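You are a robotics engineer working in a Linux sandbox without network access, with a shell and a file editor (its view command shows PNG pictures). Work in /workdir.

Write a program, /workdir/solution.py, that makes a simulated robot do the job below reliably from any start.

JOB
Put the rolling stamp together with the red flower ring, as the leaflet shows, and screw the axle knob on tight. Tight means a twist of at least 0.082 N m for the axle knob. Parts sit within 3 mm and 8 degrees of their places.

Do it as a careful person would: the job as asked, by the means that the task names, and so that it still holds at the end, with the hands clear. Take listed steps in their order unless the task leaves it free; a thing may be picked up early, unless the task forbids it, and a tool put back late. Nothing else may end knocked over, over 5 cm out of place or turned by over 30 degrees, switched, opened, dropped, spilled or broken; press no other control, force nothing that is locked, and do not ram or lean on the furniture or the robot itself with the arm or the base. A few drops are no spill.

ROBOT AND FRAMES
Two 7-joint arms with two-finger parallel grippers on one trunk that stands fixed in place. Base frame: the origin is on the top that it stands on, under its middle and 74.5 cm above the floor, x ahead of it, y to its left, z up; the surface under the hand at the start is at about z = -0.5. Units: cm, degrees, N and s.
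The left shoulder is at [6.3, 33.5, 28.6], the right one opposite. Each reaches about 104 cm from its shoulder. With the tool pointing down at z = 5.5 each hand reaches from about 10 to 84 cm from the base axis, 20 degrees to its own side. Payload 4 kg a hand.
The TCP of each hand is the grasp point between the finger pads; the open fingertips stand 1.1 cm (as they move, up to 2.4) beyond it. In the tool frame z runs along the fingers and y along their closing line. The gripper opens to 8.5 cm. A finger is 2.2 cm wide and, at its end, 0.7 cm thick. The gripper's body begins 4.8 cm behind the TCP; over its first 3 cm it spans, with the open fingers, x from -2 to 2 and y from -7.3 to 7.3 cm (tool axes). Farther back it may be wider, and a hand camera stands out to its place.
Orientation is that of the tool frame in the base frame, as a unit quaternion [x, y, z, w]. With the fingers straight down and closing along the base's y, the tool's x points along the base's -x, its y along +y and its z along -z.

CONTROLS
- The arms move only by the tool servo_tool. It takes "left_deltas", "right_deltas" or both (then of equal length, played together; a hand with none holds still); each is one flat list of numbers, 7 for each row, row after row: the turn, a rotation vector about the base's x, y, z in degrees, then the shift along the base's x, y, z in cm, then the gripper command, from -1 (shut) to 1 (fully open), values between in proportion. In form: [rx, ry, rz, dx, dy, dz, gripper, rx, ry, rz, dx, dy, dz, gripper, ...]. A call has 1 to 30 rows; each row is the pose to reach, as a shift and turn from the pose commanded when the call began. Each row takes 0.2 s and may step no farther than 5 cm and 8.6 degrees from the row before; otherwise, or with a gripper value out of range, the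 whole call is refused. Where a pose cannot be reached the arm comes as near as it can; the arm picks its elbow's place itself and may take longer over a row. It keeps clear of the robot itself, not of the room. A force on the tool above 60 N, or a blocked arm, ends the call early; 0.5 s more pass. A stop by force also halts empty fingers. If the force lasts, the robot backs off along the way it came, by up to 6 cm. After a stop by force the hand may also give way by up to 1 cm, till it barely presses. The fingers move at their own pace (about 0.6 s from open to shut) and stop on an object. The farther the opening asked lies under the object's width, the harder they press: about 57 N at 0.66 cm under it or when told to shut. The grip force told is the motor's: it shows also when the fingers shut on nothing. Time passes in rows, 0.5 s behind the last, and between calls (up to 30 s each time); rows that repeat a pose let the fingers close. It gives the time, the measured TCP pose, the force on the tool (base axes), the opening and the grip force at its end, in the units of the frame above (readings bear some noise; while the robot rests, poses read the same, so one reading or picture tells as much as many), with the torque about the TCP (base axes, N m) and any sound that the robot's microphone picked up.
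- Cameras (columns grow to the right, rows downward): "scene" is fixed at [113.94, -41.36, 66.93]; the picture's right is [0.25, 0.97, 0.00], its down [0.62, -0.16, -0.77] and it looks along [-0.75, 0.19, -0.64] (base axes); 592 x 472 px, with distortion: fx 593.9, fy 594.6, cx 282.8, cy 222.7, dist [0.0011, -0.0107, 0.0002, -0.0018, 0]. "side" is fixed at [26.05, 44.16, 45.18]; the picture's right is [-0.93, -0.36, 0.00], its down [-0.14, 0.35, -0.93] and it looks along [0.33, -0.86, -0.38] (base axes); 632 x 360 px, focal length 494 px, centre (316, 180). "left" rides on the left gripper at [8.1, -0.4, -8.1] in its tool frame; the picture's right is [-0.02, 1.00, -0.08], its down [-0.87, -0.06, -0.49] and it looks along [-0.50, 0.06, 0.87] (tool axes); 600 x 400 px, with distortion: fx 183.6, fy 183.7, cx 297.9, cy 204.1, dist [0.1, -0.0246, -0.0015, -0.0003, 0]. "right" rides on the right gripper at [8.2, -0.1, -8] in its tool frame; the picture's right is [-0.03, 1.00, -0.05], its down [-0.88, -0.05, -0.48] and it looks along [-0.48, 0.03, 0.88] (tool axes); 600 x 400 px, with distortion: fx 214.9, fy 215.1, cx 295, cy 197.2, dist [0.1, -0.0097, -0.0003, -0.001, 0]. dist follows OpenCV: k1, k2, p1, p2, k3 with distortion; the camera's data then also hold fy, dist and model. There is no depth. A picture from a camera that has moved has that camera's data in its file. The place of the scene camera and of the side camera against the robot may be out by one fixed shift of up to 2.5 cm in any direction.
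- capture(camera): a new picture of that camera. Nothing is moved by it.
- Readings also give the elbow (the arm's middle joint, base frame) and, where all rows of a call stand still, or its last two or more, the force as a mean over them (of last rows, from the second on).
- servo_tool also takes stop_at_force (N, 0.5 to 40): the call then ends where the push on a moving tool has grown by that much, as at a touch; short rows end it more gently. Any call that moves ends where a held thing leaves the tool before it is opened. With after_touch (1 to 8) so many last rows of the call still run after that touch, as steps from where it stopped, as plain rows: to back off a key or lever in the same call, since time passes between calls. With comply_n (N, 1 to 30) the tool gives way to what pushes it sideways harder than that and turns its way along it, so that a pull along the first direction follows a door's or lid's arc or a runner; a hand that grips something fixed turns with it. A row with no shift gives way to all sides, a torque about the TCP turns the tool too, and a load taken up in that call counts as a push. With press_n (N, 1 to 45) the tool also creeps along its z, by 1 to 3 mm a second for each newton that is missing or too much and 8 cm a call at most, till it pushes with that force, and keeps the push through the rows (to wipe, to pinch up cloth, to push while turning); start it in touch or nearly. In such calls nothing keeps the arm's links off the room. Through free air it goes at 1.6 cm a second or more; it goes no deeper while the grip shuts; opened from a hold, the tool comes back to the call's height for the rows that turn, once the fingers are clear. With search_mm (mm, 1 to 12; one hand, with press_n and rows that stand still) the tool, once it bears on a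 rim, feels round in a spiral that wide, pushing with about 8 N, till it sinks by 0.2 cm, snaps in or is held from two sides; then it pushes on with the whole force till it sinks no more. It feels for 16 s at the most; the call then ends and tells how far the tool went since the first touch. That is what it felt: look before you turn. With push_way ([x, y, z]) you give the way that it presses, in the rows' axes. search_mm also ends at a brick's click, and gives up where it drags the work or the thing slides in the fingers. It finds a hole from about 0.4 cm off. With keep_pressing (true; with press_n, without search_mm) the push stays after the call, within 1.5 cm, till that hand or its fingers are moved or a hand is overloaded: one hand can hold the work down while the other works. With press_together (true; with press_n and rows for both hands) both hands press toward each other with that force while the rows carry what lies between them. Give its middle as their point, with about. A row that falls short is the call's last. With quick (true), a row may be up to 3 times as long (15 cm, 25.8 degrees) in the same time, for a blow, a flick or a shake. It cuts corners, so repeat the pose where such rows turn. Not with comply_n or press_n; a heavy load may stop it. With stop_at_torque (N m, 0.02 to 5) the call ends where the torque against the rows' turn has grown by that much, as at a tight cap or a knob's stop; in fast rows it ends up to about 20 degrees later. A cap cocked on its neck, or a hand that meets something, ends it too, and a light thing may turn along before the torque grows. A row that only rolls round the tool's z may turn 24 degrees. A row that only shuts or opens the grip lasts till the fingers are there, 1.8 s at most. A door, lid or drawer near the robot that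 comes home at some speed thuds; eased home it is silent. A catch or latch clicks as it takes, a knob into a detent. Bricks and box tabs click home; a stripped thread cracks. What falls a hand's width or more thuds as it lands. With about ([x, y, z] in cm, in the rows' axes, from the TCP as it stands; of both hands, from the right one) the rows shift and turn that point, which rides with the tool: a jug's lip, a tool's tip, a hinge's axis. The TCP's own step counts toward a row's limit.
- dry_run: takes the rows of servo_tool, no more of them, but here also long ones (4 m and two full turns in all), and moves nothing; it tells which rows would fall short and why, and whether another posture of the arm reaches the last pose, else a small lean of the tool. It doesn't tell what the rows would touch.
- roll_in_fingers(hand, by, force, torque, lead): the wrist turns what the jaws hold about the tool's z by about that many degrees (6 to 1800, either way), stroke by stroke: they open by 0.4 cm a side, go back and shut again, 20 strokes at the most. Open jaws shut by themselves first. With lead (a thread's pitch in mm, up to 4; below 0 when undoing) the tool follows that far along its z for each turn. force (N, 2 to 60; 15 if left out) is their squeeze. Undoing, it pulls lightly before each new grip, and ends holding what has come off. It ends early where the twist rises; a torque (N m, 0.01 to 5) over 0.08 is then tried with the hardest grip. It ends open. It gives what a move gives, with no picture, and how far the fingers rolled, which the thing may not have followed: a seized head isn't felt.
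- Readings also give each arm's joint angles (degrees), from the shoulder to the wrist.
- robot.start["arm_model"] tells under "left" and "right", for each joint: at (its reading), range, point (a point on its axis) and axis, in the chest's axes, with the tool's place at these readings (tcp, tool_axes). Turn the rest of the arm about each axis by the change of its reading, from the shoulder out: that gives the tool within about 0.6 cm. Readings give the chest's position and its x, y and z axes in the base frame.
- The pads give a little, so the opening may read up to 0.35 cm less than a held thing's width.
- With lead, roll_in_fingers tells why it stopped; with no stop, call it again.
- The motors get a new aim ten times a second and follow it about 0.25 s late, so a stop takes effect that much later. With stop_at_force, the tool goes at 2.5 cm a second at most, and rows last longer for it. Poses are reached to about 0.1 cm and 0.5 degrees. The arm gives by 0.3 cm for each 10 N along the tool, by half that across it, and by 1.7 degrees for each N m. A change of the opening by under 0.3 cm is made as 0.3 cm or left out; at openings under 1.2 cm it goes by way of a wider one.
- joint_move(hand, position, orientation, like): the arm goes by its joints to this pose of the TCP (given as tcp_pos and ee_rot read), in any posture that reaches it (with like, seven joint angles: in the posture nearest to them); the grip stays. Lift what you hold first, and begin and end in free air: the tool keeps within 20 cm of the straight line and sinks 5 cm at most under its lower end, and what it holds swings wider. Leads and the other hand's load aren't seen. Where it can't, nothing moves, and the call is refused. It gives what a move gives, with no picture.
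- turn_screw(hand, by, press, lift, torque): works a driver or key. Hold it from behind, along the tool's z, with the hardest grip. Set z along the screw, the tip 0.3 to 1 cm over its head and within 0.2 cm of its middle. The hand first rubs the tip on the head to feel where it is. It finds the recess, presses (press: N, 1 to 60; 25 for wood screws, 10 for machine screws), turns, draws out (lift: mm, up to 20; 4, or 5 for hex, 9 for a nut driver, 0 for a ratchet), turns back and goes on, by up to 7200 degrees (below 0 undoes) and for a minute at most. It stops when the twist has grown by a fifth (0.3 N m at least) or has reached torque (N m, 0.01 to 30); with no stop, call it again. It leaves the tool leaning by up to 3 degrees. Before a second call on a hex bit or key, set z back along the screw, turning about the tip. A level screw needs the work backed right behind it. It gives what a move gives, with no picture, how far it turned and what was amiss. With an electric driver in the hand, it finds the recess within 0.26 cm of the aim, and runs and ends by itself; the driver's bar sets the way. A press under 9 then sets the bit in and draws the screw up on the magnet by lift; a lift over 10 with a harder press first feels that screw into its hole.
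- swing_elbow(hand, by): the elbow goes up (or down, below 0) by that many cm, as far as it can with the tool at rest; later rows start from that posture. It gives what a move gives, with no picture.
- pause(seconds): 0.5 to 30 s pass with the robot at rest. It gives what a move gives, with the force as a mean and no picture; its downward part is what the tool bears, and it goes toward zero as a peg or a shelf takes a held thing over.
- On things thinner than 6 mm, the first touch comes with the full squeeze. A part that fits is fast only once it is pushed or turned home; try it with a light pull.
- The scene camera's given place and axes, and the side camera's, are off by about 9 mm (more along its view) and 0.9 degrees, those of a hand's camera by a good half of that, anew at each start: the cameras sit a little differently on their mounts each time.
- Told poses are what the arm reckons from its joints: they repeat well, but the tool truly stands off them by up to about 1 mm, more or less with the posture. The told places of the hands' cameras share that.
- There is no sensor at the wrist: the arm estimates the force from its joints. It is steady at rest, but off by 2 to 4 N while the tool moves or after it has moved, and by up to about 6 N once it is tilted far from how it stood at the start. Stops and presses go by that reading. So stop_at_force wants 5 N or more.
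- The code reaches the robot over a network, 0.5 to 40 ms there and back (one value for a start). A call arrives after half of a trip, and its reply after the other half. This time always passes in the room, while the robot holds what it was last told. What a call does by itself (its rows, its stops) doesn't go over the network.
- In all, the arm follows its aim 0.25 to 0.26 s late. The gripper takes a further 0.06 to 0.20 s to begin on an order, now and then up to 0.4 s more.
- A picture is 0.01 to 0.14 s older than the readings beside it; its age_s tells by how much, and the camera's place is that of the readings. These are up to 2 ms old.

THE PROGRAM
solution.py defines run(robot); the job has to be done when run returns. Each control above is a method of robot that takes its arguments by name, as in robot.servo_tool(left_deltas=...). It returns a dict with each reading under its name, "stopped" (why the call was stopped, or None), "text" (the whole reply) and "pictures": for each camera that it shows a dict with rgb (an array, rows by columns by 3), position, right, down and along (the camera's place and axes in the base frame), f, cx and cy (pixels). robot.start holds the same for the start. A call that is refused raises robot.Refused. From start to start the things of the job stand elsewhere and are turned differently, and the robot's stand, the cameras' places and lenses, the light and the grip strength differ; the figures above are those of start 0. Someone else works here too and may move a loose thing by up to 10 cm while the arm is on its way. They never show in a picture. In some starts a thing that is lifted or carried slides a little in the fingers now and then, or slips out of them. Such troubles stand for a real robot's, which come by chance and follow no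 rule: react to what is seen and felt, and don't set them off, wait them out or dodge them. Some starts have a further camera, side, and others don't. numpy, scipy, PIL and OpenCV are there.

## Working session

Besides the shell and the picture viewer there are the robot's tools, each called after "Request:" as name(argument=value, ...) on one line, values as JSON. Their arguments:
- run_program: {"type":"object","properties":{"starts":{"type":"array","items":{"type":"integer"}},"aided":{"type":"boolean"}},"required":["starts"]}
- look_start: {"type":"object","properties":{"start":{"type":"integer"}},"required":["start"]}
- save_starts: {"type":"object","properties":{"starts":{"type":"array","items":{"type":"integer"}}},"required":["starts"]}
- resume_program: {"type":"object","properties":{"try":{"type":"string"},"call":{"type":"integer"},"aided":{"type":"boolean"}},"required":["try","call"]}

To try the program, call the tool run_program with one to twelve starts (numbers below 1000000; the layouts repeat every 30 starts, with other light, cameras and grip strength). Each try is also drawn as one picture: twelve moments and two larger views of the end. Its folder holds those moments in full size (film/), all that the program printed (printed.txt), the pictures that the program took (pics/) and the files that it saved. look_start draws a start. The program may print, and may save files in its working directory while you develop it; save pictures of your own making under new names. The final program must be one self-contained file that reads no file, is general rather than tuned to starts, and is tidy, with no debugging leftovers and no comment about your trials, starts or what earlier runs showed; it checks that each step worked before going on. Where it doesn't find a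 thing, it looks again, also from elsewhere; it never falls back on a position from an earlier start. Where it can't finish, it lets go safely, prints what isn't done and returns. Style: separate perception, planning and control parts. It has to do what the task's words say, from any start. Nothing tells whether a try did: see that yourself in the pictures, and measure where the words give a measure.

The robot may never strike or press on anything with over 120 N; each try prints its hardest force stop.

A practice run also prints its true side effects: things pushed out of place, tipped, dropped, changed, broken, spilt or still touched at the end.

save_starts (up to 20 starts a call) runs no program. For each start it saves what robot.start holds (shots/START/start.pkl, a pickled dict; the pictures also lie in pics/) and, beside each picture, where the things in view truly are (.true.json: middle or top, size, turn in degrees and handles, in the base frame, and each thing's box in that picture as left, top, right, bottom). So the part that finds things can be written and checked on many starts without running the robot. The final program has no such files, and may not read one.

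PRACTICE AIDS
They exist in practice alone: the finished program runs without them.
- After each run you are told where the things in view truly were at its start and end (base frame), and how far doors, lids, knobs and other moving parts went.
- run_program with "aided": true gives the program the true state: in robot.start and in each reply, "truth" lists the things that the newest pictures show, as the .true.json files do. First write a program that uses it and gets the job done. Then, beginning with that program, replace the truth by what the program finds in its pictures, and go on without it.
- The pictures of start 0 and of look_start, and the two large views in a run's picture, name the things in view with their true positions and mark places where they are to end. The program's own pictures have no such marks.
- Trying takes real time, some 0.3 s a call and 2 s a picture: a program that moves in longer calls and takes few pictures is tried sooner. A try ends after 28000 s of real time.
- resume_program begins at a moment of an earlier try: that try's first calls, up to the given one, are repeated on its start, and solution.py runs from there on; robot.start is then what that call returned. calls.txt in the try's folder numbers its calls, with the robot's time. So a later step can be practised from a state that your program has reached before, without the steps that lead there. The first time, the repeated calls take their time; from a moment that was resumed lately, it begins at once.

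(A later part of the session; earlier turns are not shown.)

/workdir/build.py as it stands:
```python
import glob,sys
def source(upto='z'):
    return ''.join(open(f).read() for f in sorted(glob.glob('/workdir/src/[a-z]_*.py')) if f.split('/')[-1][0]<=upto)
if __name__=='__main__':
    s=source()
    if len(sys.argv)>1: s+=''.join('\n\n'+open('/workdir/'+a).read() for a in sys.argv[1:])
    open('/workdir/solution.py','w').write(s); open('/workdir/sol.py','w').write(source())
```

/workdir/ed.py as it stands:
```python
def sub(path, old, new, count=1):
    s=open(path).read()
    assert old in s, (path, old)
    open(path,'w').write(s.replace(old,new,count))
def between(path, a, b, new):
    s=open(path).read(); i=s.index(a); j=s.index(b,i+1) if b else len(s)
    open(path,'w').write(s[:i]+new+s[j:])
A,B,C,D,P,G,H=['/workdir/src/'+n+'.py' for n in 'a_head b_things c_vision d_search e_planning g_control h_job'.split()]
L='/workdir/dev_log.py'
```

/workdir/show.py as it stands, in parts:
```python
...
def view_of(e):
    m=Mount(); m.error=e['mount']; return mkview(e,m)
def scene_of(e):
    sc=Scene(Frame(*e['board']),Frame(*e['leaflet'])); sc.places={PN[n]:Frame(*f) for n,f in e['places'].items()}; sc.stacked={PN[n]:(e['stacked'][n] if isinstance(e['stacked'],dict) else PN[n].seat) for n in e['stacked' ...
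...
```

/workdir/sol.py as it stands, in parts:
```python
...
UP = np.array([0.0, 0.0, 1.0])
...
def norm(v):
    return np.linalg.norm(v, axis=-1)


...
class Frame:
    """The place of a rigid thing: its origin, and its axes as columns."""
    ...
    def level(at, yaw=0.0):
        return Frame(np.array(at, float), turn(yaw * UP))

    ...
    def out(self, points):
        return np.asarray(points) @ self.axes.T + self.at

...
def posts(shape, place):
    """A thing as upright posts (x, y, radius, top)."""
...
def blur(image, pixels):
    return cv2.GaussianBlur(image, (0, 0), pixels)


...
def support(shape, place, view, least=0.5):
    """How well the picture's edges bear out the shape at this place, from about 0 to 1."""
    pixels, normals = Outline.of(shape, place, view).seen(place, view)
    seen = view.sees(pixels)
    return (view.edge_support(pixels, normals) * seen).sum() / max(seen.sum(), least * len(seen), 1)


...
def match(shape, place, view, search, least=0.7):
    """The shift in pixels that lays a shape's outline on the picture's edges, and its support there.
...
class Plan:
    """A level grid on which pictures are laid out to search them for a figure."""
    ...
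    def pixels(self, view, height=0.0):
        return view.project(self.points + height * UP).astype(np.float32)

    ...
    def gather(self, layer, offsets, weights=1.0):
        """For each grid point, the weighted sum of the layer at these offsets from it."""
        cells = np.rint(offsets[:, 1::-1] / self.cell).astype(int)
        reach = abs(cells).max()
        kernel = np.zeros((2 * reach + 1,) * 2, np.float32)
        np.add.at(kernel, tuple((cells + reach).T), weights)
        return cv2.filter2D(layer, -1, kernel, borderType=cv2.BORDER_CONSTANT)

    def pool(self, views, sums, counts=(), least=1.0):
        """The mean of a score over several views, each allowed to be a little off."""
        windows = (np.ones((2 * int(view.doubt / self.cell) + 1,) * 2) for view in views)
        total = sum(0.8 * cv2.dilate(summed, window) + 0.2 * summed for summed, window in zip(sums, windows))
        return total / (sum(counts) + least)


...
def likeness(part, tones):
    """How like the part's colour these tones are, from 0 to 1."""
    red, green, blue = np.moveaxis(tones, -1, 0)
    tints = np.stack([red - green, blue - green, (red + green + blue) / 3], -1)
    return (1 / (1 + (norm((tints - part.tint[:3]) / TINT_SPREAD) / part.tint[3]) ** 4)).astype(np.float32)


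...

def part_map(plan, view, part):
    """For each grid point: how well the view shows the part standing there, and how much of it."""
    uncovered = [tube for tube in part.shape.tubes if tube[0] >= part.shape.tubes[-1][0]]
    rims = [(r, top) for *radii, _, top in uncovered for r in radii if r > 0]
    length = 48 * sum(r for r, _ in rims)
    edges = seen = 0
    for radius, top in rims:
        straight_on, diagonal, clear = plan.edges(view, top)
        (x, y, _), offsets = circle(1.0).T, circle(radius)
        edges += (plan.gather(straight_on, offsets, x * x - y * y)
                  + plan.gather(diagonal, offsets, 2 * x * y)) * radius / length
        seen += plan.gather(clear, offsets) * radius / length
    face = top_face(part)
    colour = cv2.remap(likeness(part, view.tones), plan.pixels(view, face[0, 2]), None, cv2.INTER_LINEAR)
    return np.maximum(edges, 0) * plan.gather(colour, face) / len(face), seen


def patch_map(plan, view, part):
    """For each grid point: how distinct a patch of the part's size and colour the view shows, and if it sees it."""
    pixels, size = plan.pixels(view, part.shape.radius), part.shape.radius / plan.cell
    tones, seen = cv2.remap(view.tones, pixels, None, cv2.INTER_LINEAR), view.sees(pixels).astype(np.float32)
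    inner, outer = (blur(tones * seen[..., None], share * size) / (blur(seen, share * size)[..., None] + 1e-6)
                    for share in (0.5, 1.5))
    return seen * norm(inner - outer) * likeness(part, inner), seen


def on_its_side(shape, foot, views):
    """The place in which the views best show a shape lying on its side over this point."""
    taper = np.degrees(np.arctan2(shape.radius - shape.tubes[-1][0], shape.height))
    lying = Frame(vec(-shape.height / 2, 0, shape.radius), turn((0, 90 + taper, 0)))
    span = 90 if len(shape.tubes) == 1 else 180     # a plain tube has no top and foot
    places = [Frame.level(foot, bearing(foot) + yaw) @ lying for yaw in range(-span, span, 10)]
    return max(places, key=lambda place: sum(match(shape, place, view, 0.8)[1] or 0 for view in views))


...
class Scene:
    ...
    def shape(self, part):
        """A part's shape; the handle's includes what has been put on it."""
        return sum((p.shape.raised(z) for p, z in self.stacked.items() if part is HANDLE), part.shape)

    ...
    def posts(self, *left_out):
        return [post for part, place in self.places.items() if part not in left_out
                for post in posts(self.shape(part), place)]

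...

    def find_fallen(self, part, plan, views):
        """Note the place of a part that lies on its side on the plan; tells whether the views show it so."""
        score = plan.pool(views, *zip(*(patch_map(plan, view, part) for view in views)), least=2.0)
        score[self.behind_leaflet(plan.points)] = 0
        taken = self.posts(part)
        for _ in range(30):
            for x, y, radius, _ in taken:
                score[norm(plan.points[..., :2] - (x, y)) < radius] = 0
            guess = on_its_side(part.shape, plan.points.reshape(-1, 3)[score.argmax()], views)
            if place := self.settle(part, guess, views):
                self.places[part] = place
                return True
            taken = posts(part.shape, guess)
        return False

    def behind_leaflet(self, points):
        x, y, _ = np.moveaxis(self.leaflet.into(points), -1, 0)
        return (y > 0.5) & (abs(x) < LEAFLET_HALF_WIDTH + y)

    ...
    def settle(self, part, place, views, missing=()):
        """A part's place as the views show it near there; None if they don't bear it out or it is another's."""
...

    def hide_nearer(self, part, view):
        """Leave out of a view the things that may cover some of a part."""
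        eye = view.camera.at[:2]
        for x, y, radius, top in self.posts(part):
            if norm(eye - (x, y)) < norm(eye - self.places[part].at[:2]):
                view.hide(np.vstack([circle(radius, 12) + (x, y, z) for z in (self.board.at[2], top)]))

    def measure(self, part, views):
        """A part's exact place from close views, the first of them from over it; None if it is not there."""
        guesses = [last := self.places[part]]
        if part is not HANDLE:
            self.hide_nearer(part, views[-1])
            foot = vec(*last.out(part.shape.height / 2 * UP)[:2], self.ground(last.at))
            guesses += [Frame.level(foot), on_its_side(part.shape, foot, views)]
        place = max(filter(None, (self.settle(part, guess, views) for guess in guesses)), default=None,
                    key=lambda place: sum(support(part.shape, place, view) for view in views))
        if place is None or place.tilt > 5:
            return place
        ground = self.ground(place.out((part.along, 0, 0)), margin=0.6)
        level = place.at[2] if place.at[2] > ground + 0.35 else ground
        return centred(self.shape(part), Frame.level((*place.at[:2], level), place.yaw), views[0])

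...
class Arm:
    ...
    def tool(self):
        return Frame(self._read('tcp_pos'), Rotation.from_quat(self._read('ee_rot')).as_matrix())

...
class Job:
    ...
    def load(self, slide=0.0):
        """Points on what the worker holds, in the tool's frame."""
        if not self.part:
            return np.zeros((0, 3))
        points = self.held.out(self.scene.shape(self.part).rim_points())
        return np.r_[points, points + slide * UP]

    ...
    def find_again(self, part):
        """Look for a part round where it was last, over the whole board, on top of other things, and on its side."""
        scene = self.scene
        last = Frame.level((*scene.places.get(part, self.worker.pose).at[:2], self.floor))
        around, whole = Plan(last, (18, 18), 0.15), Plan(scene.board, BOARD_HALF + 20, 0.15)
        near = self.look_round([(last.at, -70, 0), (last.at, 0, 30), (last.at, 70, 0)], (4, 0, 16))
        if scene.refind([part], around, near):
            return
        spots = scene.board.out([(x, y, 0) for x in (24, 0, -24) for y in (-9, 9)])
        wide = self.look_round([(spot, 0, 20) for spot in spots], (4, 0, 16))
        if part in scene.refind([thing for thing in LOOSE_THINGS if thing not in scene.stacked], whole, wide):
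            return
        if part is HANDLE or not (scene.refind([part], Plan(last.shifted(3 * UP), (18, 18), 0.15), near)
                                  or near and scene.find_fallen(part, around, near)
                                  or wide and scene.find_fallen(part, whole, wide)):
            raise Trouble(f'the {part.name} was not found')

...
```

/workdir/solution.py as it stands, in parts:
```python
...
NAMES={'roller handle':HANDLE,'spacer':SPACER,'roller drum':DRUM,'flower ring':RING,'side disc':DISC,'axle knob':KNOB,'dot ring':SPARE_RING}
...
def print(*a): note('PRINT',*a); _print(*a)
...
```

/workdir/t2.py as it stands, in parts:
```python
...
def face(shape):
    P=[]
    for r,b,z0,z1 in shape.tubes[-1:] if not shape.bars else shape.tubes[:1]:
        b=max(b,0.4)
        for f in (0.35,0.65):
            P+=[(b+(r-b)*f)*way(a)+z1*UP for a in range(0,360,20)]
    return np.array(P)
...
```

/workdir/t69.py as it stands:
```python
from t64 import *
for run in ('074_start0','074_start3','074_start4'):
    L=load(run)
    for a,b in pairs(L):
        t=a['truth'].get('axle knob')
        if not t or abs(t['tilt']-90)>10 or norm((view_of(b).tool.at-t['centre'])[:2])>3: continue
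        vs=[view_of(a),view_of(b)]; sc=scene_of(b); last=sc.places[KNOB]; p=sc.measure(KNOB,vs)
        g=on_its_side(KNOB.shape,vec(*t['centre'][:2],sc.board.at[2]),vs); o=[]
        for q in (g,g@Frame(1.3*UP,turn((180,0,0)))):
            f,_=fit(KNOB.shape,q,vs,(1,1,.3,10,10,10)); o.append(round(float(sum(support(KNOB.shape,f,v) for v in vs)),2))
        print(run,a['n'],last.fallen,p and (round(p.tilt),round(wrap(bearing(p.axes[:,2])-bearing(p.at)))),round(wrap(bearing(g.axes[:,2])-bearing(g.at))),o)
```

```bash
cd /workdir && export OMP_NUM_THREADS=1 && python - <<'E'
from ed import *
between(D,'    def find_fallen(','    def behind_leaflet(','''    def find_fallen(self, part, plan, views):
        """Note the place of a part that lies on its side on the plan; tells whether the views show it so."""
        if not views:
            return False
        score = plan.pool(views, *zip(*(patch_map(plan, view, part) for view in views)), least=2.0)
        score[self.behind_leaflet(plan.points)] = 0
        guesses, taken = [], self.posts(part)
        for _ in range(30):
            for x, y, radius, _ in taken:
                score[norm(plan.points[..., :2] - (x, y)) < radius] = 0
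            guesses.append(on_its_side(part.shape, plan.points.reshape(-1, 3)[score.argmax()], views))
            taken = posts(part.shape, guesses[-1])
        if place := self.likeliest(part, guesses, views):
            self.places[part] = place
        return place is not None

''')
sub(D,'''        place = max(filter(None, (self.settle(part, guess, views) for guess in guesses)), default=None,
                    key=lambda place: sum(support(part.shape, place, view) for view in views))
''','''        place = self.likeliest(part, guesses, views)
''')
sub(D,'''    def hide_nearer(self, part, view):''','''    def likeliest(self, part, guesses, views):
        """The place near one of these guesses that the views bear out best; None if they bear out none."""
        places = filter(None, (self.settle(part, guess, views) for guess in guesses))
        return max(places, key=lambda place: sum(support(part.shape, place, view) for view in views), default=None)

    def hide_nearer(self, part, view):''')
sub(H,'''                                  or near and scene.find_fallen(part, around, near)
                                  or wide and scene.find_fallen(part, whole, wide)):''','''                                  or scene.find_fallen(part, around, near) or scene.find_fallen(part, whole, wide)):''')
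E
python build.py; cat > t72.py <<'E'
from t64 import *
import time
for run in sys.argv[1:]:
  L=load(run); i=0; done=0
  while i<len(L)-3 and done<3:
    if 'find_again' in L[i]['stack'] and 'find_again' not in L[i-1]['stack']:
        E=L[i:i+3]; sc=scene_of(E[2]); vs=[view_of(e) for e in E]
        for n,t in E[1]['truth'].items():
            if 60<t['tilt']<120 and n in NAMES:
                part=NAMES[n]; t0=time.time(); at=vs[1].tool.out((4,0,16))
                r=sc.find_fallen(part,Plan(Frame.level((*at[:2],sc.board.at[2])),(18,18),0.15),vs); done+=1
                print(run,E[0]['n'],n,'from %.0f'%norm((at-t['centre'])[:2]),r,r and round(float(norm(sc.places[part].out(part.shape.height/2*UP)-t['centre'])),2),'%.1fs'%(time.time()-t0))
    i+=1
E
python t72.py 075_start167 073_start4 073_start73 070_start155 075_start155; awk 'length>120' sol.py | wc -l; python -m pyflakes solution.py 2>&1 | head
```

```text
075_start167 86 roller drum from 2 True 16.2 9.9s
075_start167 108 roller drum from 17 False False 10.1s
075_start167 131 roller drum from 36 True 35.86 8.8s
073_start4 121 roller drum from 2 False False 11.2s
073_start4 144 roller drum from 2 False False 9.4s
073_start4 188 roller drum from 2 False False 9.9s
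073_start73 118 roller drum from 2 True 0.1 10.5s
073_start73 246 roller drum from 20 True 0.08 9.2s
073_start73 272 roller drum from 19 False False 9.7s
070_start155 77 spacer from 13 True 0.22 4.2s
070_start155 99 spacer from 13 True 0.21 4.0s
070_start155 121 spacer from 13 True 0.23 4.3s
075_start155 179 roller drum from 2 True 0.24 9.8s
075_start155 215 roller drum from 2 False False 9.8s
075_start155 237 roller drum from 12 True 27.72 10.9s
0
python3.13: No module named pyflakes
```

```bash
cd /workdir && export OMP_NUM_THREADS=1 && python - <<'E'
from ed import *
between(D,'def patch_map(','def on_its_side(','''def patch_map(plan, view, part):
    """For each grid point: how well the view shows the part's colour amid edges of all ways, and if it sees it."""
    radius = part.shape.radius
    *edges, seen = plan.edges(view, radius)
    edges, size = np.dstack(edges), 0.8 * radius / plan.cell
    colour = blur(colour_map(plan, view, part, radius), size / 2)
    return (blur(norm(edges) ** 2, size) - norm(blur(edges * norm(edges)[..., None], size))) * colour, seen


''')
sub(D,'''def part_map(plan, view, part):''','''def colour_map(plan, view, part, height):
    return cv2.remap(likeness(part, view.tones), plan.pixels(view, height), None, cv2.INTER_LINEAR)


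def part_map(plan, view, part):''')
sub(D,'''    colour = cv2.remap(likeness(part, view.tones), plan.pixels(view, face[0, 2]), None, cv2.INTER_LINEAR)
    return np.maximum(edges, 0) * plan.gather(colour, face) / len(face), seen
''','''    return np.maximum(edges, 0) * plan.gather(colour_map(plan, view, part, face[0, 2]), face) / len(face), seen
''')
E
python build.py; python t65.py drum 073_start0 073_start3 073_start73 073_start4 075_start167 075_start155; python t65.py spacer 070_start155 072_start4; python t65.py "flower ring" 075_start167 075_start155 075_start4 075_start73;  python t65.py "axle knob" 075_start167 075_start155 075_start4 075_start73
```

```text
073_start0 124 0.6:0.08* 2.7:0.07 18.7:0.07 2.5:0.06 3.3:0.05 3.3:0.05 10.9:0.05 16.2:0.05 22.0:0.05 18.1:0.05 7.7:0.04 7.8:0.04
     [-0.07  0.1  -0.11] 97 [0.69, 0.65, 0.66] [ 68.4 -48.7   0.2] [ 67.2 -47.    2.5]
073_start3 111 1.1:0.13 2.8:0.11 2.6:0.11 1.9:0.10 4.2:0.10 3.8:0.09 9.3:0.09 5.1:0.08 7.2:0.07 16.4:0.07 7.7:0.07 4.3:0.07
     [-0.01  0.02 -0.01] 97 [0.6, 0.49, 0.69] [65.6 55.1 -0.1] [63.9 54.   2.2]
073_start73 118 0.2:0.18* 3.0:0.13 2.9:0.12 3.2:0.12 3.1:0.12 3.7:0.09 19.2:0.08 17.2:0.08 5.9:0.08 16.2:0.08 14.7:0.07 9.3:0.07
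     [0.07 0.06 0.01] 97 [0.67, 0.48, 0.65] [62.9 50.7  0.5] [62.8 50.8  2.8]
073_start4 121 0.3:0.15* 2.8:0.13 3.0:0.12 3.1:0.11 5.4:0.10 3.3:0.10 5.1:0.09 3.2:0.09 3.5:0.08 8.6:0.07 18.8:0.07 10.1:0.07
     [ 0.03 -0.03 -0.02] 97 [0.73, 0.6, 0.71] [65.3 33.7  0.4] [65.  34.3  2.4]
075_start167 86 0.2:0.14* 3.3:0.12 2.8:0.11 3.1:0.10 3.0:0.10 3.7:0.08 4.9:0.07 11.1:0.07 4.2:0.07 14.4:0.06* 6.4:0.06 19.5:0.06
     [ 0.1  -0.02 -0.12] 97 [0.74, 0.54, 0.67] [65.8 22.3  0.2] [66.  22.2  2.7]
075_start155 179 0.5:0.13* 3.0:0.11 2.9:0.10 2.6:0.09 3.6:0.09 12.8:0.08 12.4:0.08 3.8:0.08 5.0:0.07 15.3:0.07 10.5:0.06 11.7:0.06
     [-0.1  -0.   -0.22] 97 [0.73, 0.63, 0.8] [ 65.3 -13.5   0.1] [ 65.2 -13.1   2.5]
070_start155 77 0.3:0.13* 1.4:0.09 2.0:0.09 1.4:0.08 2.0:0.08 1.8:0.06 1.7:0.05 16.8:0.05 15.3:0.05 15.1:0.05 13.4:0.04 7.9:0.04
     [-0.15 -0.04 -0.1 ] 91 [0.46, 0.56, 0.67] None [50.  -2.3  1.2]
072_start4 108 0.0:0.17* 1.7:0.14 1.7:0.13 1.7:0.13 1.7:0.12 10.8:0.08 2.0:0.06 11.8:0.06 11.4:0.05 2.3:0.05 10.0:0.05 2.7:0.04
     [-0.03  0.02  0.  ] 90 [0.56, 0.68, 0.63] None [55.1 24.3  1.2]
075_start167 495 0.2:0.06* 3.4:0.04 3.2:0.04 3.5:0.03 19.6:0.03 3.1:0.03 12.1:0.02 3.5:0.02 22.2:0.02 3.5:0.02 13.6:0.01 9.4:0.01
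     [ 0.06  0.01 -0.07] 90 [0.85, 0.76, 0.74] [69.7 21.8  0.4] [68.3 22.   3. ]
075_start155 386 0.8:0.08* 2.5:0.06 4.1:0.04 3.2:0.04 3.6:0.04 2.8:0.03 3.9:0.02 6.5:0.01 7.2:0.01 9.8:0.01 5.1:0.01 9.8:0.01
     [-0.09 -0.04 -0.26] 90 [0.68, 0.74, 0.75] [ 67.4 -12.5   0.1] [ 66.1 -12.9   2.8]
075_start4 231 0.5:0.07* 2.8:0.06 3.8:0.04 3.6:0.03 3.1:0.03 3.0:0.03 3.6:0.02 14.2:0.01 18.5:0.01 5.2:0.01 15.7:0.01 15.6:0.01
     [ 0.01 -0.03 -0.08] 90 [0.73, 0.78, 0.83] [68.7 27.1 -0. ] [67.2 27.8  2.8]
075_start73 251 0.8:0.11* 2.6:0.08 2.8:0.06 4.0:0.05 4.0:0.05 3.3:0.03 3.7:0.02 10.9:0.01 12.9:0.01 5.0:0.01 13.6:0.01 15.7:0.01
     [ 0.03  0.03 -0.09] 90 [0.75, 0.86, 0.72] [62.8 54.9  0.5] [61.6 54.   3.2]
```

```bash
cd /workdir && export OMP_NUM_THREADS=1 && python - <<'E'
from ed import *
sub(D,"for _ in range(30):","for _ in range(4):")
sub(D,"sum(match(shape, place, view, 0.8)[1] or 0 for view in views))","sum(match(shape, place, view, 0.6 * shape.radius)[1] or 0 for view in views))")
E
python build.py; python t72.py 075_start167 073_start4 073_start3 073_start73 070_start155 075_start155; python t69.py; awk 'length>120' sol.py | wc -l; md5sum solution.py; wc -l solution.py; cp -r src src_078; cp solution.py solution_078.py
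```

```text
075_start167 86 roller drum from 2 True 0.15 2.2s
075_start167 108 roller drum from 17 False False 1.5s
075_start167 131 roller drum from 36 True 33.64 1.7s
073_start4 121 roller drum from 2 True 0.05 3.1s
073_start4 144 roller drum from 2 True 0.05 3.3s
073_start4 188 roller drum from 2 True 0.06 3.2s
073_start3 111 roller drum from 2 False False 2.5s
073_start73 118 roller drum from 2 True 0.09 2.5s
073_start73 246 roller drum from 20 True 0.09 2.2s
073_start73 272 roller drum from 19 True 0.12 2.2s
070_start155 77 spacer from 13 True 0.22 0.6s
070_start155 99 spacer from 13 True 0.2 0.7s
070_start155 121 spacer from 13 True 0.23 0.7s
075_start155 179 roller drum from 2 True 0.24 3.2s
075_start155 215 roller drum from 2 True 0.16 3.2s
075_start155 237 roller drum from 12 True 0.25 2.3s
074_start0 373 False (89, -173) -170 [1.24, 1.22]
074_start0 377 True (89, -174) -170 [1.23, 1.15]
074_start3 352 False (88, 159) 160 [1.41, 1.32]
074_start3 356 False (90, 159) 160 [1.4, 1.4]
074_start3 360 True (89, 159) 160 [1.34, 1.2]
074_start4 371 False (89, 93) 91 [1.31, 1.28]
074_start4 375 True (89, 94) 91 [1.49, 1.45]
0
6ec24ce14f283ff9aded0141dc537ef0  solution.py
1898 solution.py
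```

Request:
run_program(starts=[266,267,268,269,270,271,272,273,274,275,276,277])

```text
start 266: the program ran to its end; ended at 554 s after 295 calls; force stops 0; side effects: none; picture: runs/078_start266/film.png
truly, at the start (base frame, cm): roller handle middle [59.7, 24.0, 3.9], turned 19.0 degrees; spacer middle [63.4, 4.2, 1.0], turned 78.0 degrees; roller drum middle [44.4, 25.8, 2.1], turned -131.0 degrees; flower ring middle [86.1, 5.8, 1.9], turned -157.0 degrees; side disc middle [38.5, 9.6, 1.1], turned -28.0 degrees; axle knob middle [81.1, 16.6, 1.2], turned 156.0 degrees; rolling stamp leaflet middle [57.1, -17.7, 13.1], turned -168.0 degrees; project board middle [62.0, 16.1, 0.2], turned 171.0 degrees
truly, at the end (base frame, cm): roller handle middle [54.2, 14.6, 3.9], turned -73.0 degrees; spacer middle [51.9, 21.9, 1.5], turned 110.0 degrees; roller drum middle [51.9, 21.9, 3.6], turned -116.0 degrees; flower ring middle [51.9, 21.9, 3.8], turned -148.0 degrees; side disc middle [51.9, 21.9, 5.7], turned 12.0 degrees; axle knob middle [51.9, 21.9, 7.1], turned -172.0 degrees; rolling stamp leaflet middle [57.1, -17.7, 13.1], turned -168.0 degrees
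The stamp is put together and its axle knob is tight.

start 267: the program ran to its end; ended at 609 s after 335 calls; force stops 0; side effects: none; picture: runs/078_start267/film.png
truly, at the start (base frame, cm): roller handle middle [43.0, 23.7, 3.9], turned -24.0 degrees; spacer middle [75.0, 23.2, 1.0], turned -119.0 degrees; roller drum middle [61.7, 21.8, 2.1], turned -34.0 degrees; flower ring middle [25.4, 25.3, 1.9], turned 140.0 degrees; side disc middle [26.7, 10.0, 1.1], turned -81.0 degrees; axle knob middle [63.3, 27.5, 1.2], turned 64.0 degrees; rolling stamp leaflet middle [47.7, -12.2, 13.1], turned -167.0 degrees; project board middle [48.7, 19.0, 0.2], turned -172.0 degrees
truly, at the end (base frame, cm): roller handle middle [42.4, 22.1, 3.9], turned -39.0 degrees; spacer middle [36.4, 26.9, 1.5], turned -75.0 degrees; roller drum middle [36.5, 26.8, 3.6], turned 10.0 degrees; flower ring middle [36.4, 26.9, 3.8], turned -158.0 degrees; side disc middle [36.5, 26.8, 5.7], turned 38.0 degrees; axle knob middle [36.4, 26.9, 7.1], turned 103.0 degrees; rolling stamp leaflet middle [47.7, -12.2, 13.1], turned -167.0 degrees; project board middle [48.7, 19.0, 0.2], turned -172.0 degrees
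the flower ring has slid in the fingers; trying again
the left hand did not arrive (stopped in row 6 (left hand): the held thing left the tool; the commanded pose is now the measured one); trying again
the side disc is not on the axle; trying again
The stamp is put together and its axle knob is tight.

start 268: the program ran to its end; ended at 536 s after 279 calls; force stops 0; side effects: none; picture: runs/078_start268/film.png
truly, at the start (base frame, cm): roller handle middle [41.6, 33.7, 3.8], turned 160.0 degrees; spacer middle [64.6, 41.5, 0.9], turned 62.0 degrees; roller drum middle [64.9, 29.1, 2.0], turned -134.0 degrees; flower ring middle [44.4, 18.7, 1.8], turned 136.0 degrees; side disc middle [52.4, 24.5, 1.0], turned -174.0 degrees; axle knob middle [25.4, 22.8, 1.1], turned -152.0 degrees; rolling stamp leaflet middle [46.2, -4.3, 13.0], turned -172.0 degrees; project board middle [50.1, 29.1, 0.1], turned -179.0 degrees
truly, at the end (base frame, cm): roller handle middle [40.1, 27.4, 3.8], turned -157.0 degrees; spacer middle [47.1, 30.4, 1.4], turned 24.0 degrees; roller drum middle [47.1, 30.4, 3.5], turned -129.0 degrees; flower ring middle [47.1, 30.4, 3.7], turned 127.0 degrees; side disc middle [47.1, 30.4, 5.6], turned 167.0 degrees; axle knob middle [47.1, 30.4, 7.0], turned -136.0 degrees; rolling stamp leaflet middle [46.2, -4.3, 13.0], turned -172.0 degrees; project board middle [50.1, 29.1, 0.1], turned -179.0 degrees
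The stamp is put together and its axle knob is tight.

start 269: the program ran to its end; ended at 566 s after 299 calls; force stops 0; side effects: none; picture: runs/078_start269/film.png
truly, at the start (base frame, cm): roller handle middle [47.2, 12.8, 3.8], turned 151.0 degrees; spacer middle [64.1, 3.6, 1.0], turned -172.0 degrees; roller drum middle [82.5, 13.8, 2.0], turned -172.0 degrees; flower ring middle [34.3, 27.4, 1.8], turned 110.0 degrees; side disc middle [51.2, 25.9, 1.1], turned 69.0 degrees; axle knob middle [67.8, 26.6, 1.1], turned 89.0 degrees; rolling stamp leaflet middle [52.1, -16.6, 13.0], turned -170.0 degrees; project board middle [59.6, 14.8, 0.1], turned 173.0 degrees
truly, at the end (base frame, cm): roller handle middle [46.6, 12.7, 3.8], turned 150.0 degrees; spacer middle [53.3, 8.8, 1.5], turned 91.0 degrees; roller drum middle [53.3, 8.8, 3.5], turned 114.0 degrees; flower ring middle [53.3, 8.8, 3.7], turned 55.0 degrees; side disc middle [53.2, 8.8, 5.7], turned -17.0 degrees; axle knob middle [53.2, 8.8, 7.0], turned 2.0 degrees; rolling stamp leaflet middle [52.1, -16.6, 13.0], turned -170.0 degrees
the left hand did not arrive (stopped in row 7 (left hand): the held thing left the tool; the commanded pose is now the measured one); trying again
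the spacer is not on the axle; trying again
The stamp is put together and its axle knob is tight.

start 270: the program ran to its end; ended at 525 s after 276 calls; force stops 0; side effects: none; picture: runs/078_start270/film.png
truly, at the start (base frame, cm): roller handle middle [52.4, -22.4, 3.5], turned 109.0 degrees; spacer middle [66.9, -46.3, 0.7], turned 84.0 degrees; roller drum middle [34.6, -14.4, 1.7], turned -53.0 degrees; flower ring middle [42.9, -33.2, 1.5], turned -170.0 degrees; side disc middle [25.9, -19.9, 0.8], turned 165.0 degrees; axle knob middle [67.2, -32.6, 0.8], turned -97.0 degrees; rolling stamp leaflet middle [33.9, -54.2, 12.7], turned 137.0 degrees; dot ring middle [57.4, -48.9, 1.5], turned 130.0 degrees; project board middle [51.9, -31.3, -0.2], turned 130.0 degrees
truly, at the end (base frame, cm): roller handle middle [52.5, -22.6, 3.5], turned 108.0 degrees; spacer middle [54.8, -29.9, 1.2], turned 125.0 degrees; roller drum middle [54.8, -29.9, 3.2], turned -68.0 degrees; flower ring middle [54.9, -29.9, 3.4], turned -151.0 degrees; side disc middle [54.8, -29.8, 5.4], turned 126.0 degrees; axle knob middle [54.8, -29.9, 6.7], turned -68.0 degrees; rolling stamp leaflet middle [33.9, -54.2, 12.7], turned 137.0 degrees; dot ring middle [57.4, -48.9, 1.5], turned 130.0 degrees; project board middle [51.9, -31.3, -0.2], turned 130.0 degrees
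The stamp is put together and its axle knob is tight.

start 271: the program ran to its end; ended at 627 s after 331 calls; force stops 0; side effects: none; picture: runs/078_start271/film.png
truly, at the start (base frame, cm): roller handle middle [55.0, -21.0, 3.9], turned -35.0 degrees; spacer middle [69.5, -9.8, 0.7], turned 68.0 degrees; roller drum middle [88.3, -22.8, 2.1], turned 16.0 degrees; flower ring middle [56.0, -6.7, 1.9], turned -5.0 degrees; side disc middle [40.8, -5.6, 1.2], turned 160.0 degrees; axle knob middle [51.1, 0.6, 1.2], turned -49.0 degrees; rolling stamp leaflet middle [45.9, -44.2, 13.1], turned 149.0 degrees; project board middle [60.5, -20.5, 0.2], turned 148.0 degrees
truly, at the end (base frame, cm): roller handle middle [42.0, -15.3, 3.9], turned 159.0 degrees; spacer middle [49.2, -18.0, 1.6], turned 6.0 degrees; roller drum middle [49.2, -18.0, 3.6], turned 44.0 degrees; flower ring middle [49.1, -18.0, 3.8], turned 0.0 degrees; side disc middle [49.1, -18.0, 5.8], turned 151.0 degrees; axle knob middle [49.1, -18.0, 7.1], turned -45.0 degrees; rolling stamp leaflet middle [45.9, -44.2, 13.1], turned 149.0 degrees; project board middle [60.6, -20.4, 0.2], turned 148.0 degrees
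the fingers did not get hold of the spacer; trying again
the right hand did not arrive (stopped in row 6 (right hand): the held thing left the tool; the commanded pose is now the measured one); trying again
the spacer is not on the axle; trying again
The stamp is put together and its axle knob is tight.

start 272: the program ran to its end; ended at 579 s after 313 calls; force stops 0; side effects: none; picture: runs/078_start272/film.png
truly, at the start (base frame, cm): roller handle middle [40.0, 46.3, 3.5], turned -48.0 degrees; spacer middle [53.7, 35.8, 0.7], turned 134.0 degrees; roller drum middle [59.9, 54.4, 1.7], turned 37.0 degrees; flower ring middle [27.8, 36.7, 1.5], turned -20.0 degrees; side disc middle [21.3, 34.0, 0.8], turned 119.0 degrees; axle knob middle [53.6, 51.6, 0.8], turned 36.0 degrees; project board middle [49.2, 42.1, -0.2], turned -139.0 degrees; dot ring middle [66.6, 48.0, 1.5], turned -139.0 degrees
truly, at the end (base frame, cm): roller handle middle [39.7, 37.0, 3.5], turned -67.0 degrees; spacer middle [36.7, 44.0, 1.2], turned 169.0 degrees; roller drum middle [36.7, 44.0, 3.2], turned 56.0 degrees; flower ring middle [36.7, 44.0, 3.4], turned -40.0 degrees; side disc middle [36.7, 44.0, 5.4], turned 154.0 degrees; axle knob middle [36.7, 44.0, 6.7], turned 55.0 degrees; project board middle [49.1, 42.2, -0.2], turned -139.0 degrees
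The stamp is put together and its axle knob is tight.

start 273: the program ran to its end; ended at 560 s after 303 calls; force stops 0; side effects: none; picture: runs/078_start273/film.png
truly, at the start (base frame, cm): roller handle middle [40.8, 49.2, 3.2], turned -108.0 degrees; spacer middle [52.5, 39.4, 0.4], turned 163.0 degrees; roller drum middle [53.2, 59.1, 1.4], turned 58.0 degrees; flower ring middle [16.4, 38.3, 1.2], turned -14.0 degrees; side disc middle [28.0, 31.7, 0.5], turned 61.0 degrees; axle knob middle [19.2, 45.8, 0.5], turned 59.0 degrees; project board middle [42.4, 47.7, -0.5], turned -151.0 degrees; dot ring middle [60.7, 49.7, 1.2], turned -151.0 degrees; rolling stamp leaflet middle [63.0, 23.2, 12.4], turned -147.0 degrees
truly, at the end (base frame, cm): roller handle middle [40.9, 49.2, 3.2], turned -108.0 degrees; spacer middle [43.3, 56.4, 0.9], turned 172.0 degrees; roller drum middle [43.3, 56.5, 2.9], turned 47.0 degrees; flower ring middle [43.3, 56.5, 3.1], turned -6.0 degrees; side disc middle [43.3, 56.4, 5.1], turned 82.0 degrees; axle knob middle [43.4, 56.4, 6.4], turned 35.0 degrees; project board middle [42.4, 47.7, -0.5], turned -151.0 degrees; dot ring middle [60.7, 49.7, 1.2], turned -151.0 degrees
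The stamp is put together and its axle knob is tight.

start 274: the program ran to its end; ended at 559 s after 293 calls; force stops 0; side effects: none; picture: runs/078_start274/film.png
truly, at the start (base frame, cm): roller handle middle [48.3, 15.3, 3.5], turned -176.0 degrees; spacer middle [53.3, 23.3, 0.6], turned 145.0 degrees; roller drum middle [21.9, 28.3, 1.7], turned 31.0 degrees; flower ring middle [68.6, 26.9, 1.4], turned -12.0 degrees; side disc middle [25.9, 12.0, 0.7], turned 44.0 degrees; axle knob middle [23.1, 16.9, 0.8], turned -38.0 degrees; rolling stamp leaflet middle [51.7, -4.1, 12.7], turned -174.0 degrees; project board middle [44.6, 24.8, -0.2], turned -169.0 degrees; dot ring middle [62.6, 21.3, 1.4], turned -169.0 degrees
truly, at the end (base frame, cm): roller handle middle [48.4, 15.4, 3.5], turned -177.0 degrees; spacer middle [56.0, 15.8, 1.1], turned 100.0 degrees; roller drum middle [56.0, 15.8, 3.2], turned 1.0 degrees; flower ring middle [56.1, 15.8, 3.3], turned -54.0 degrees; side disc middle [56.0, 15.8, 5.3], turned 91.0 degrees; axle knob middle [56.0, 15.8, 6.7], turned -37.0 degrees; rolling stamp leaflet middle [51.7, -4.1, 12.7], turned -174.0 degrees; project board middle [44.6, 24.8, -0.2], turned -169.0 degrees
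The stamp is put together and its axle knob is tight.

start 275: the program ran to its end; ended at 541 s after 287 calls; force stops 0; side effects: none; picture: runs/078_start275/film.png
truly, at the start (base frame, cm): roller handle middle [55.3, -5.8, 3.5], turned 178.0 degrees; spacer middle [76.7, -18.8, 0.7], turned -166.0 degrees; roller drum middle [71.8, -13.0, 1.7], turned 0.0 degrees; flower ring middle [49.0, -13.4, 1.5], turned -171.0 degrees; side disc middle [52.7, -20.1, 0.8], turned 6.0 degrees; axle knob middle [40.5, -13.7, 0.8], turned -161.0 degrees; rolling stamp leaflet middle [42.6, -40.0, 12.7], turned 148.0 degrees; dot ring middle [69.3, -29.1, 1.5], turned 145.0 degrees; project board middle [59.3, -13.6, -0.2], turned 145.0 degrees
truly, at the end (base frame, cm): roller handle middle [55.3, -5.9, 3.5], turned 178.0 degrees; spacer middle [63.0, -6.2, 1.2], turned -130.0 degrees; roller drum middle [63.0, -6.3, 3.2], turned 32.0 degrees; flower ring middle [63.0, -6.3, 3.4], turned -144.0 degrees; side disc middle [62.9, -6.2, 5.4], turned 42.0 degrees; axle knob middle [63.0, -6.3, 6.7], turned -147.0 degrees; rolling stamp leaflet middle [42.6, -40.0, 12.7], turned 148.0 degrees
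The stamp is put together and its axle knob is tight.

start 276: the program ran to its end; ended at 577 s after 304 calls; force stops 0; side effects: none; picture: runs/078_start276/film.png
truly, at the start (base frame, cm): roller handle middle [43.9, 51.3, 3.5], turned 40.0 degrees; spacer middle [61.5, 63.4, 0.7], turned -74.0 degrees; roller drum middle [20.5, 44.6, 1.8], turned 108.0 degrees; flower ring middle [30.2, 53.7, 1.5], turned -52.0 degrees; side disc middle [34.0, 32.6, 0.8], turned -53.0 degrees; axle knob middle [51.3, 42.8, 0.9], turned 28.0 degrees; rolling stamp leaflet middle [45.4, 17.9, 12.8], turned -140.0 degrees; project board middle [41.3, 49.1, -0.1], turned -143.0 degrees; dot ring middle [59.1, 53.9, 1.5], turned -143.0 degrees
truly, at the end (base frame, cm): roller handle middle [38.0, 48.4, 3.5], turned -100.0 degrees; spacer middle [39.4, 55.9, 1.2], turned -75.0 degrees; roller drum middle [39.4, 55.9, 3.3], turned 95.0 degrees; flower ring middle [39.3, 55.8, 3.4], turned -63.0 degrees; side disc middle [39.4, 55.9, 5.4], turned 24.0 degrees; axle knob middle [39.4, 56.0, 6.7], turned 45.0 degrees; project board middle [41.3, 49.1, -0.1], turned -143.0 degrees; rolling stamp leaflet middle [45.4, 17.9, 12.8], turned -140.0 degrees; dot ring middle [59.1, 53.9, 1.5], turned -143.0 degrees
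the left hand did not arrive (stopped in row 4 (left hand): the held thing left the tool; the commanded pose is now the measured one); trying again
The stamp is put together and its axle knob is tight.

start 277: the program ran to its end; ended at 552 s after 290 calls; force stops 0; side effects: none; picture: runs/078_start277/film.png
truly, at the start (base frame, cm): roller handle middle [52.0, 30.1, 3.6], turned 21.0 degrees; spacer middle [79.0, 21.2, 0.1], turned 81.0 degrees; roller drum middle [30.1, 22.7, 1.8], turned 10.0 degrees; flower ring middle [51.3, 39.4, 1.6], turned 116.0 degrees; side disc middle [32.5, 14.1, 0.9], turned 170.0 degrees; axle knob middle [67.3, 37.8, 0.9], turned 178.0 degrees; rolling stamp leaflet middle [59.2, -1.7, 12.8], turned -165.0 degrees; project board middle [51.8, 31.2, -0.1], turned -161.0 degrees
truly, at the end (base frame, cm): roller handle middle [47.0, 26.7, 3.6], turned -56.0 degrees; spacer middle [42.7, 33.0, 1.3], turned 155.0 degrees; roller drum middle [42.7, 33.0, 3.3], turned 112.0 degrees; flower ring middle [42.7, 33.1, 3.5], turned 123.0 degrees; side disc middle [42.7, 33.0, 5.5], turned -136.0 degrees; axle knob middle [42.7, 33.0, 6.8], turned -169.0 degrees; rolling stamp leaflet middle [59.2, -1.7, 12.8], turned -165.0 degrees; project board middle [51.8, 31.2, -0.1], turned -161.0 degrees
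The stamp is put together and its axle knob is tight.
```

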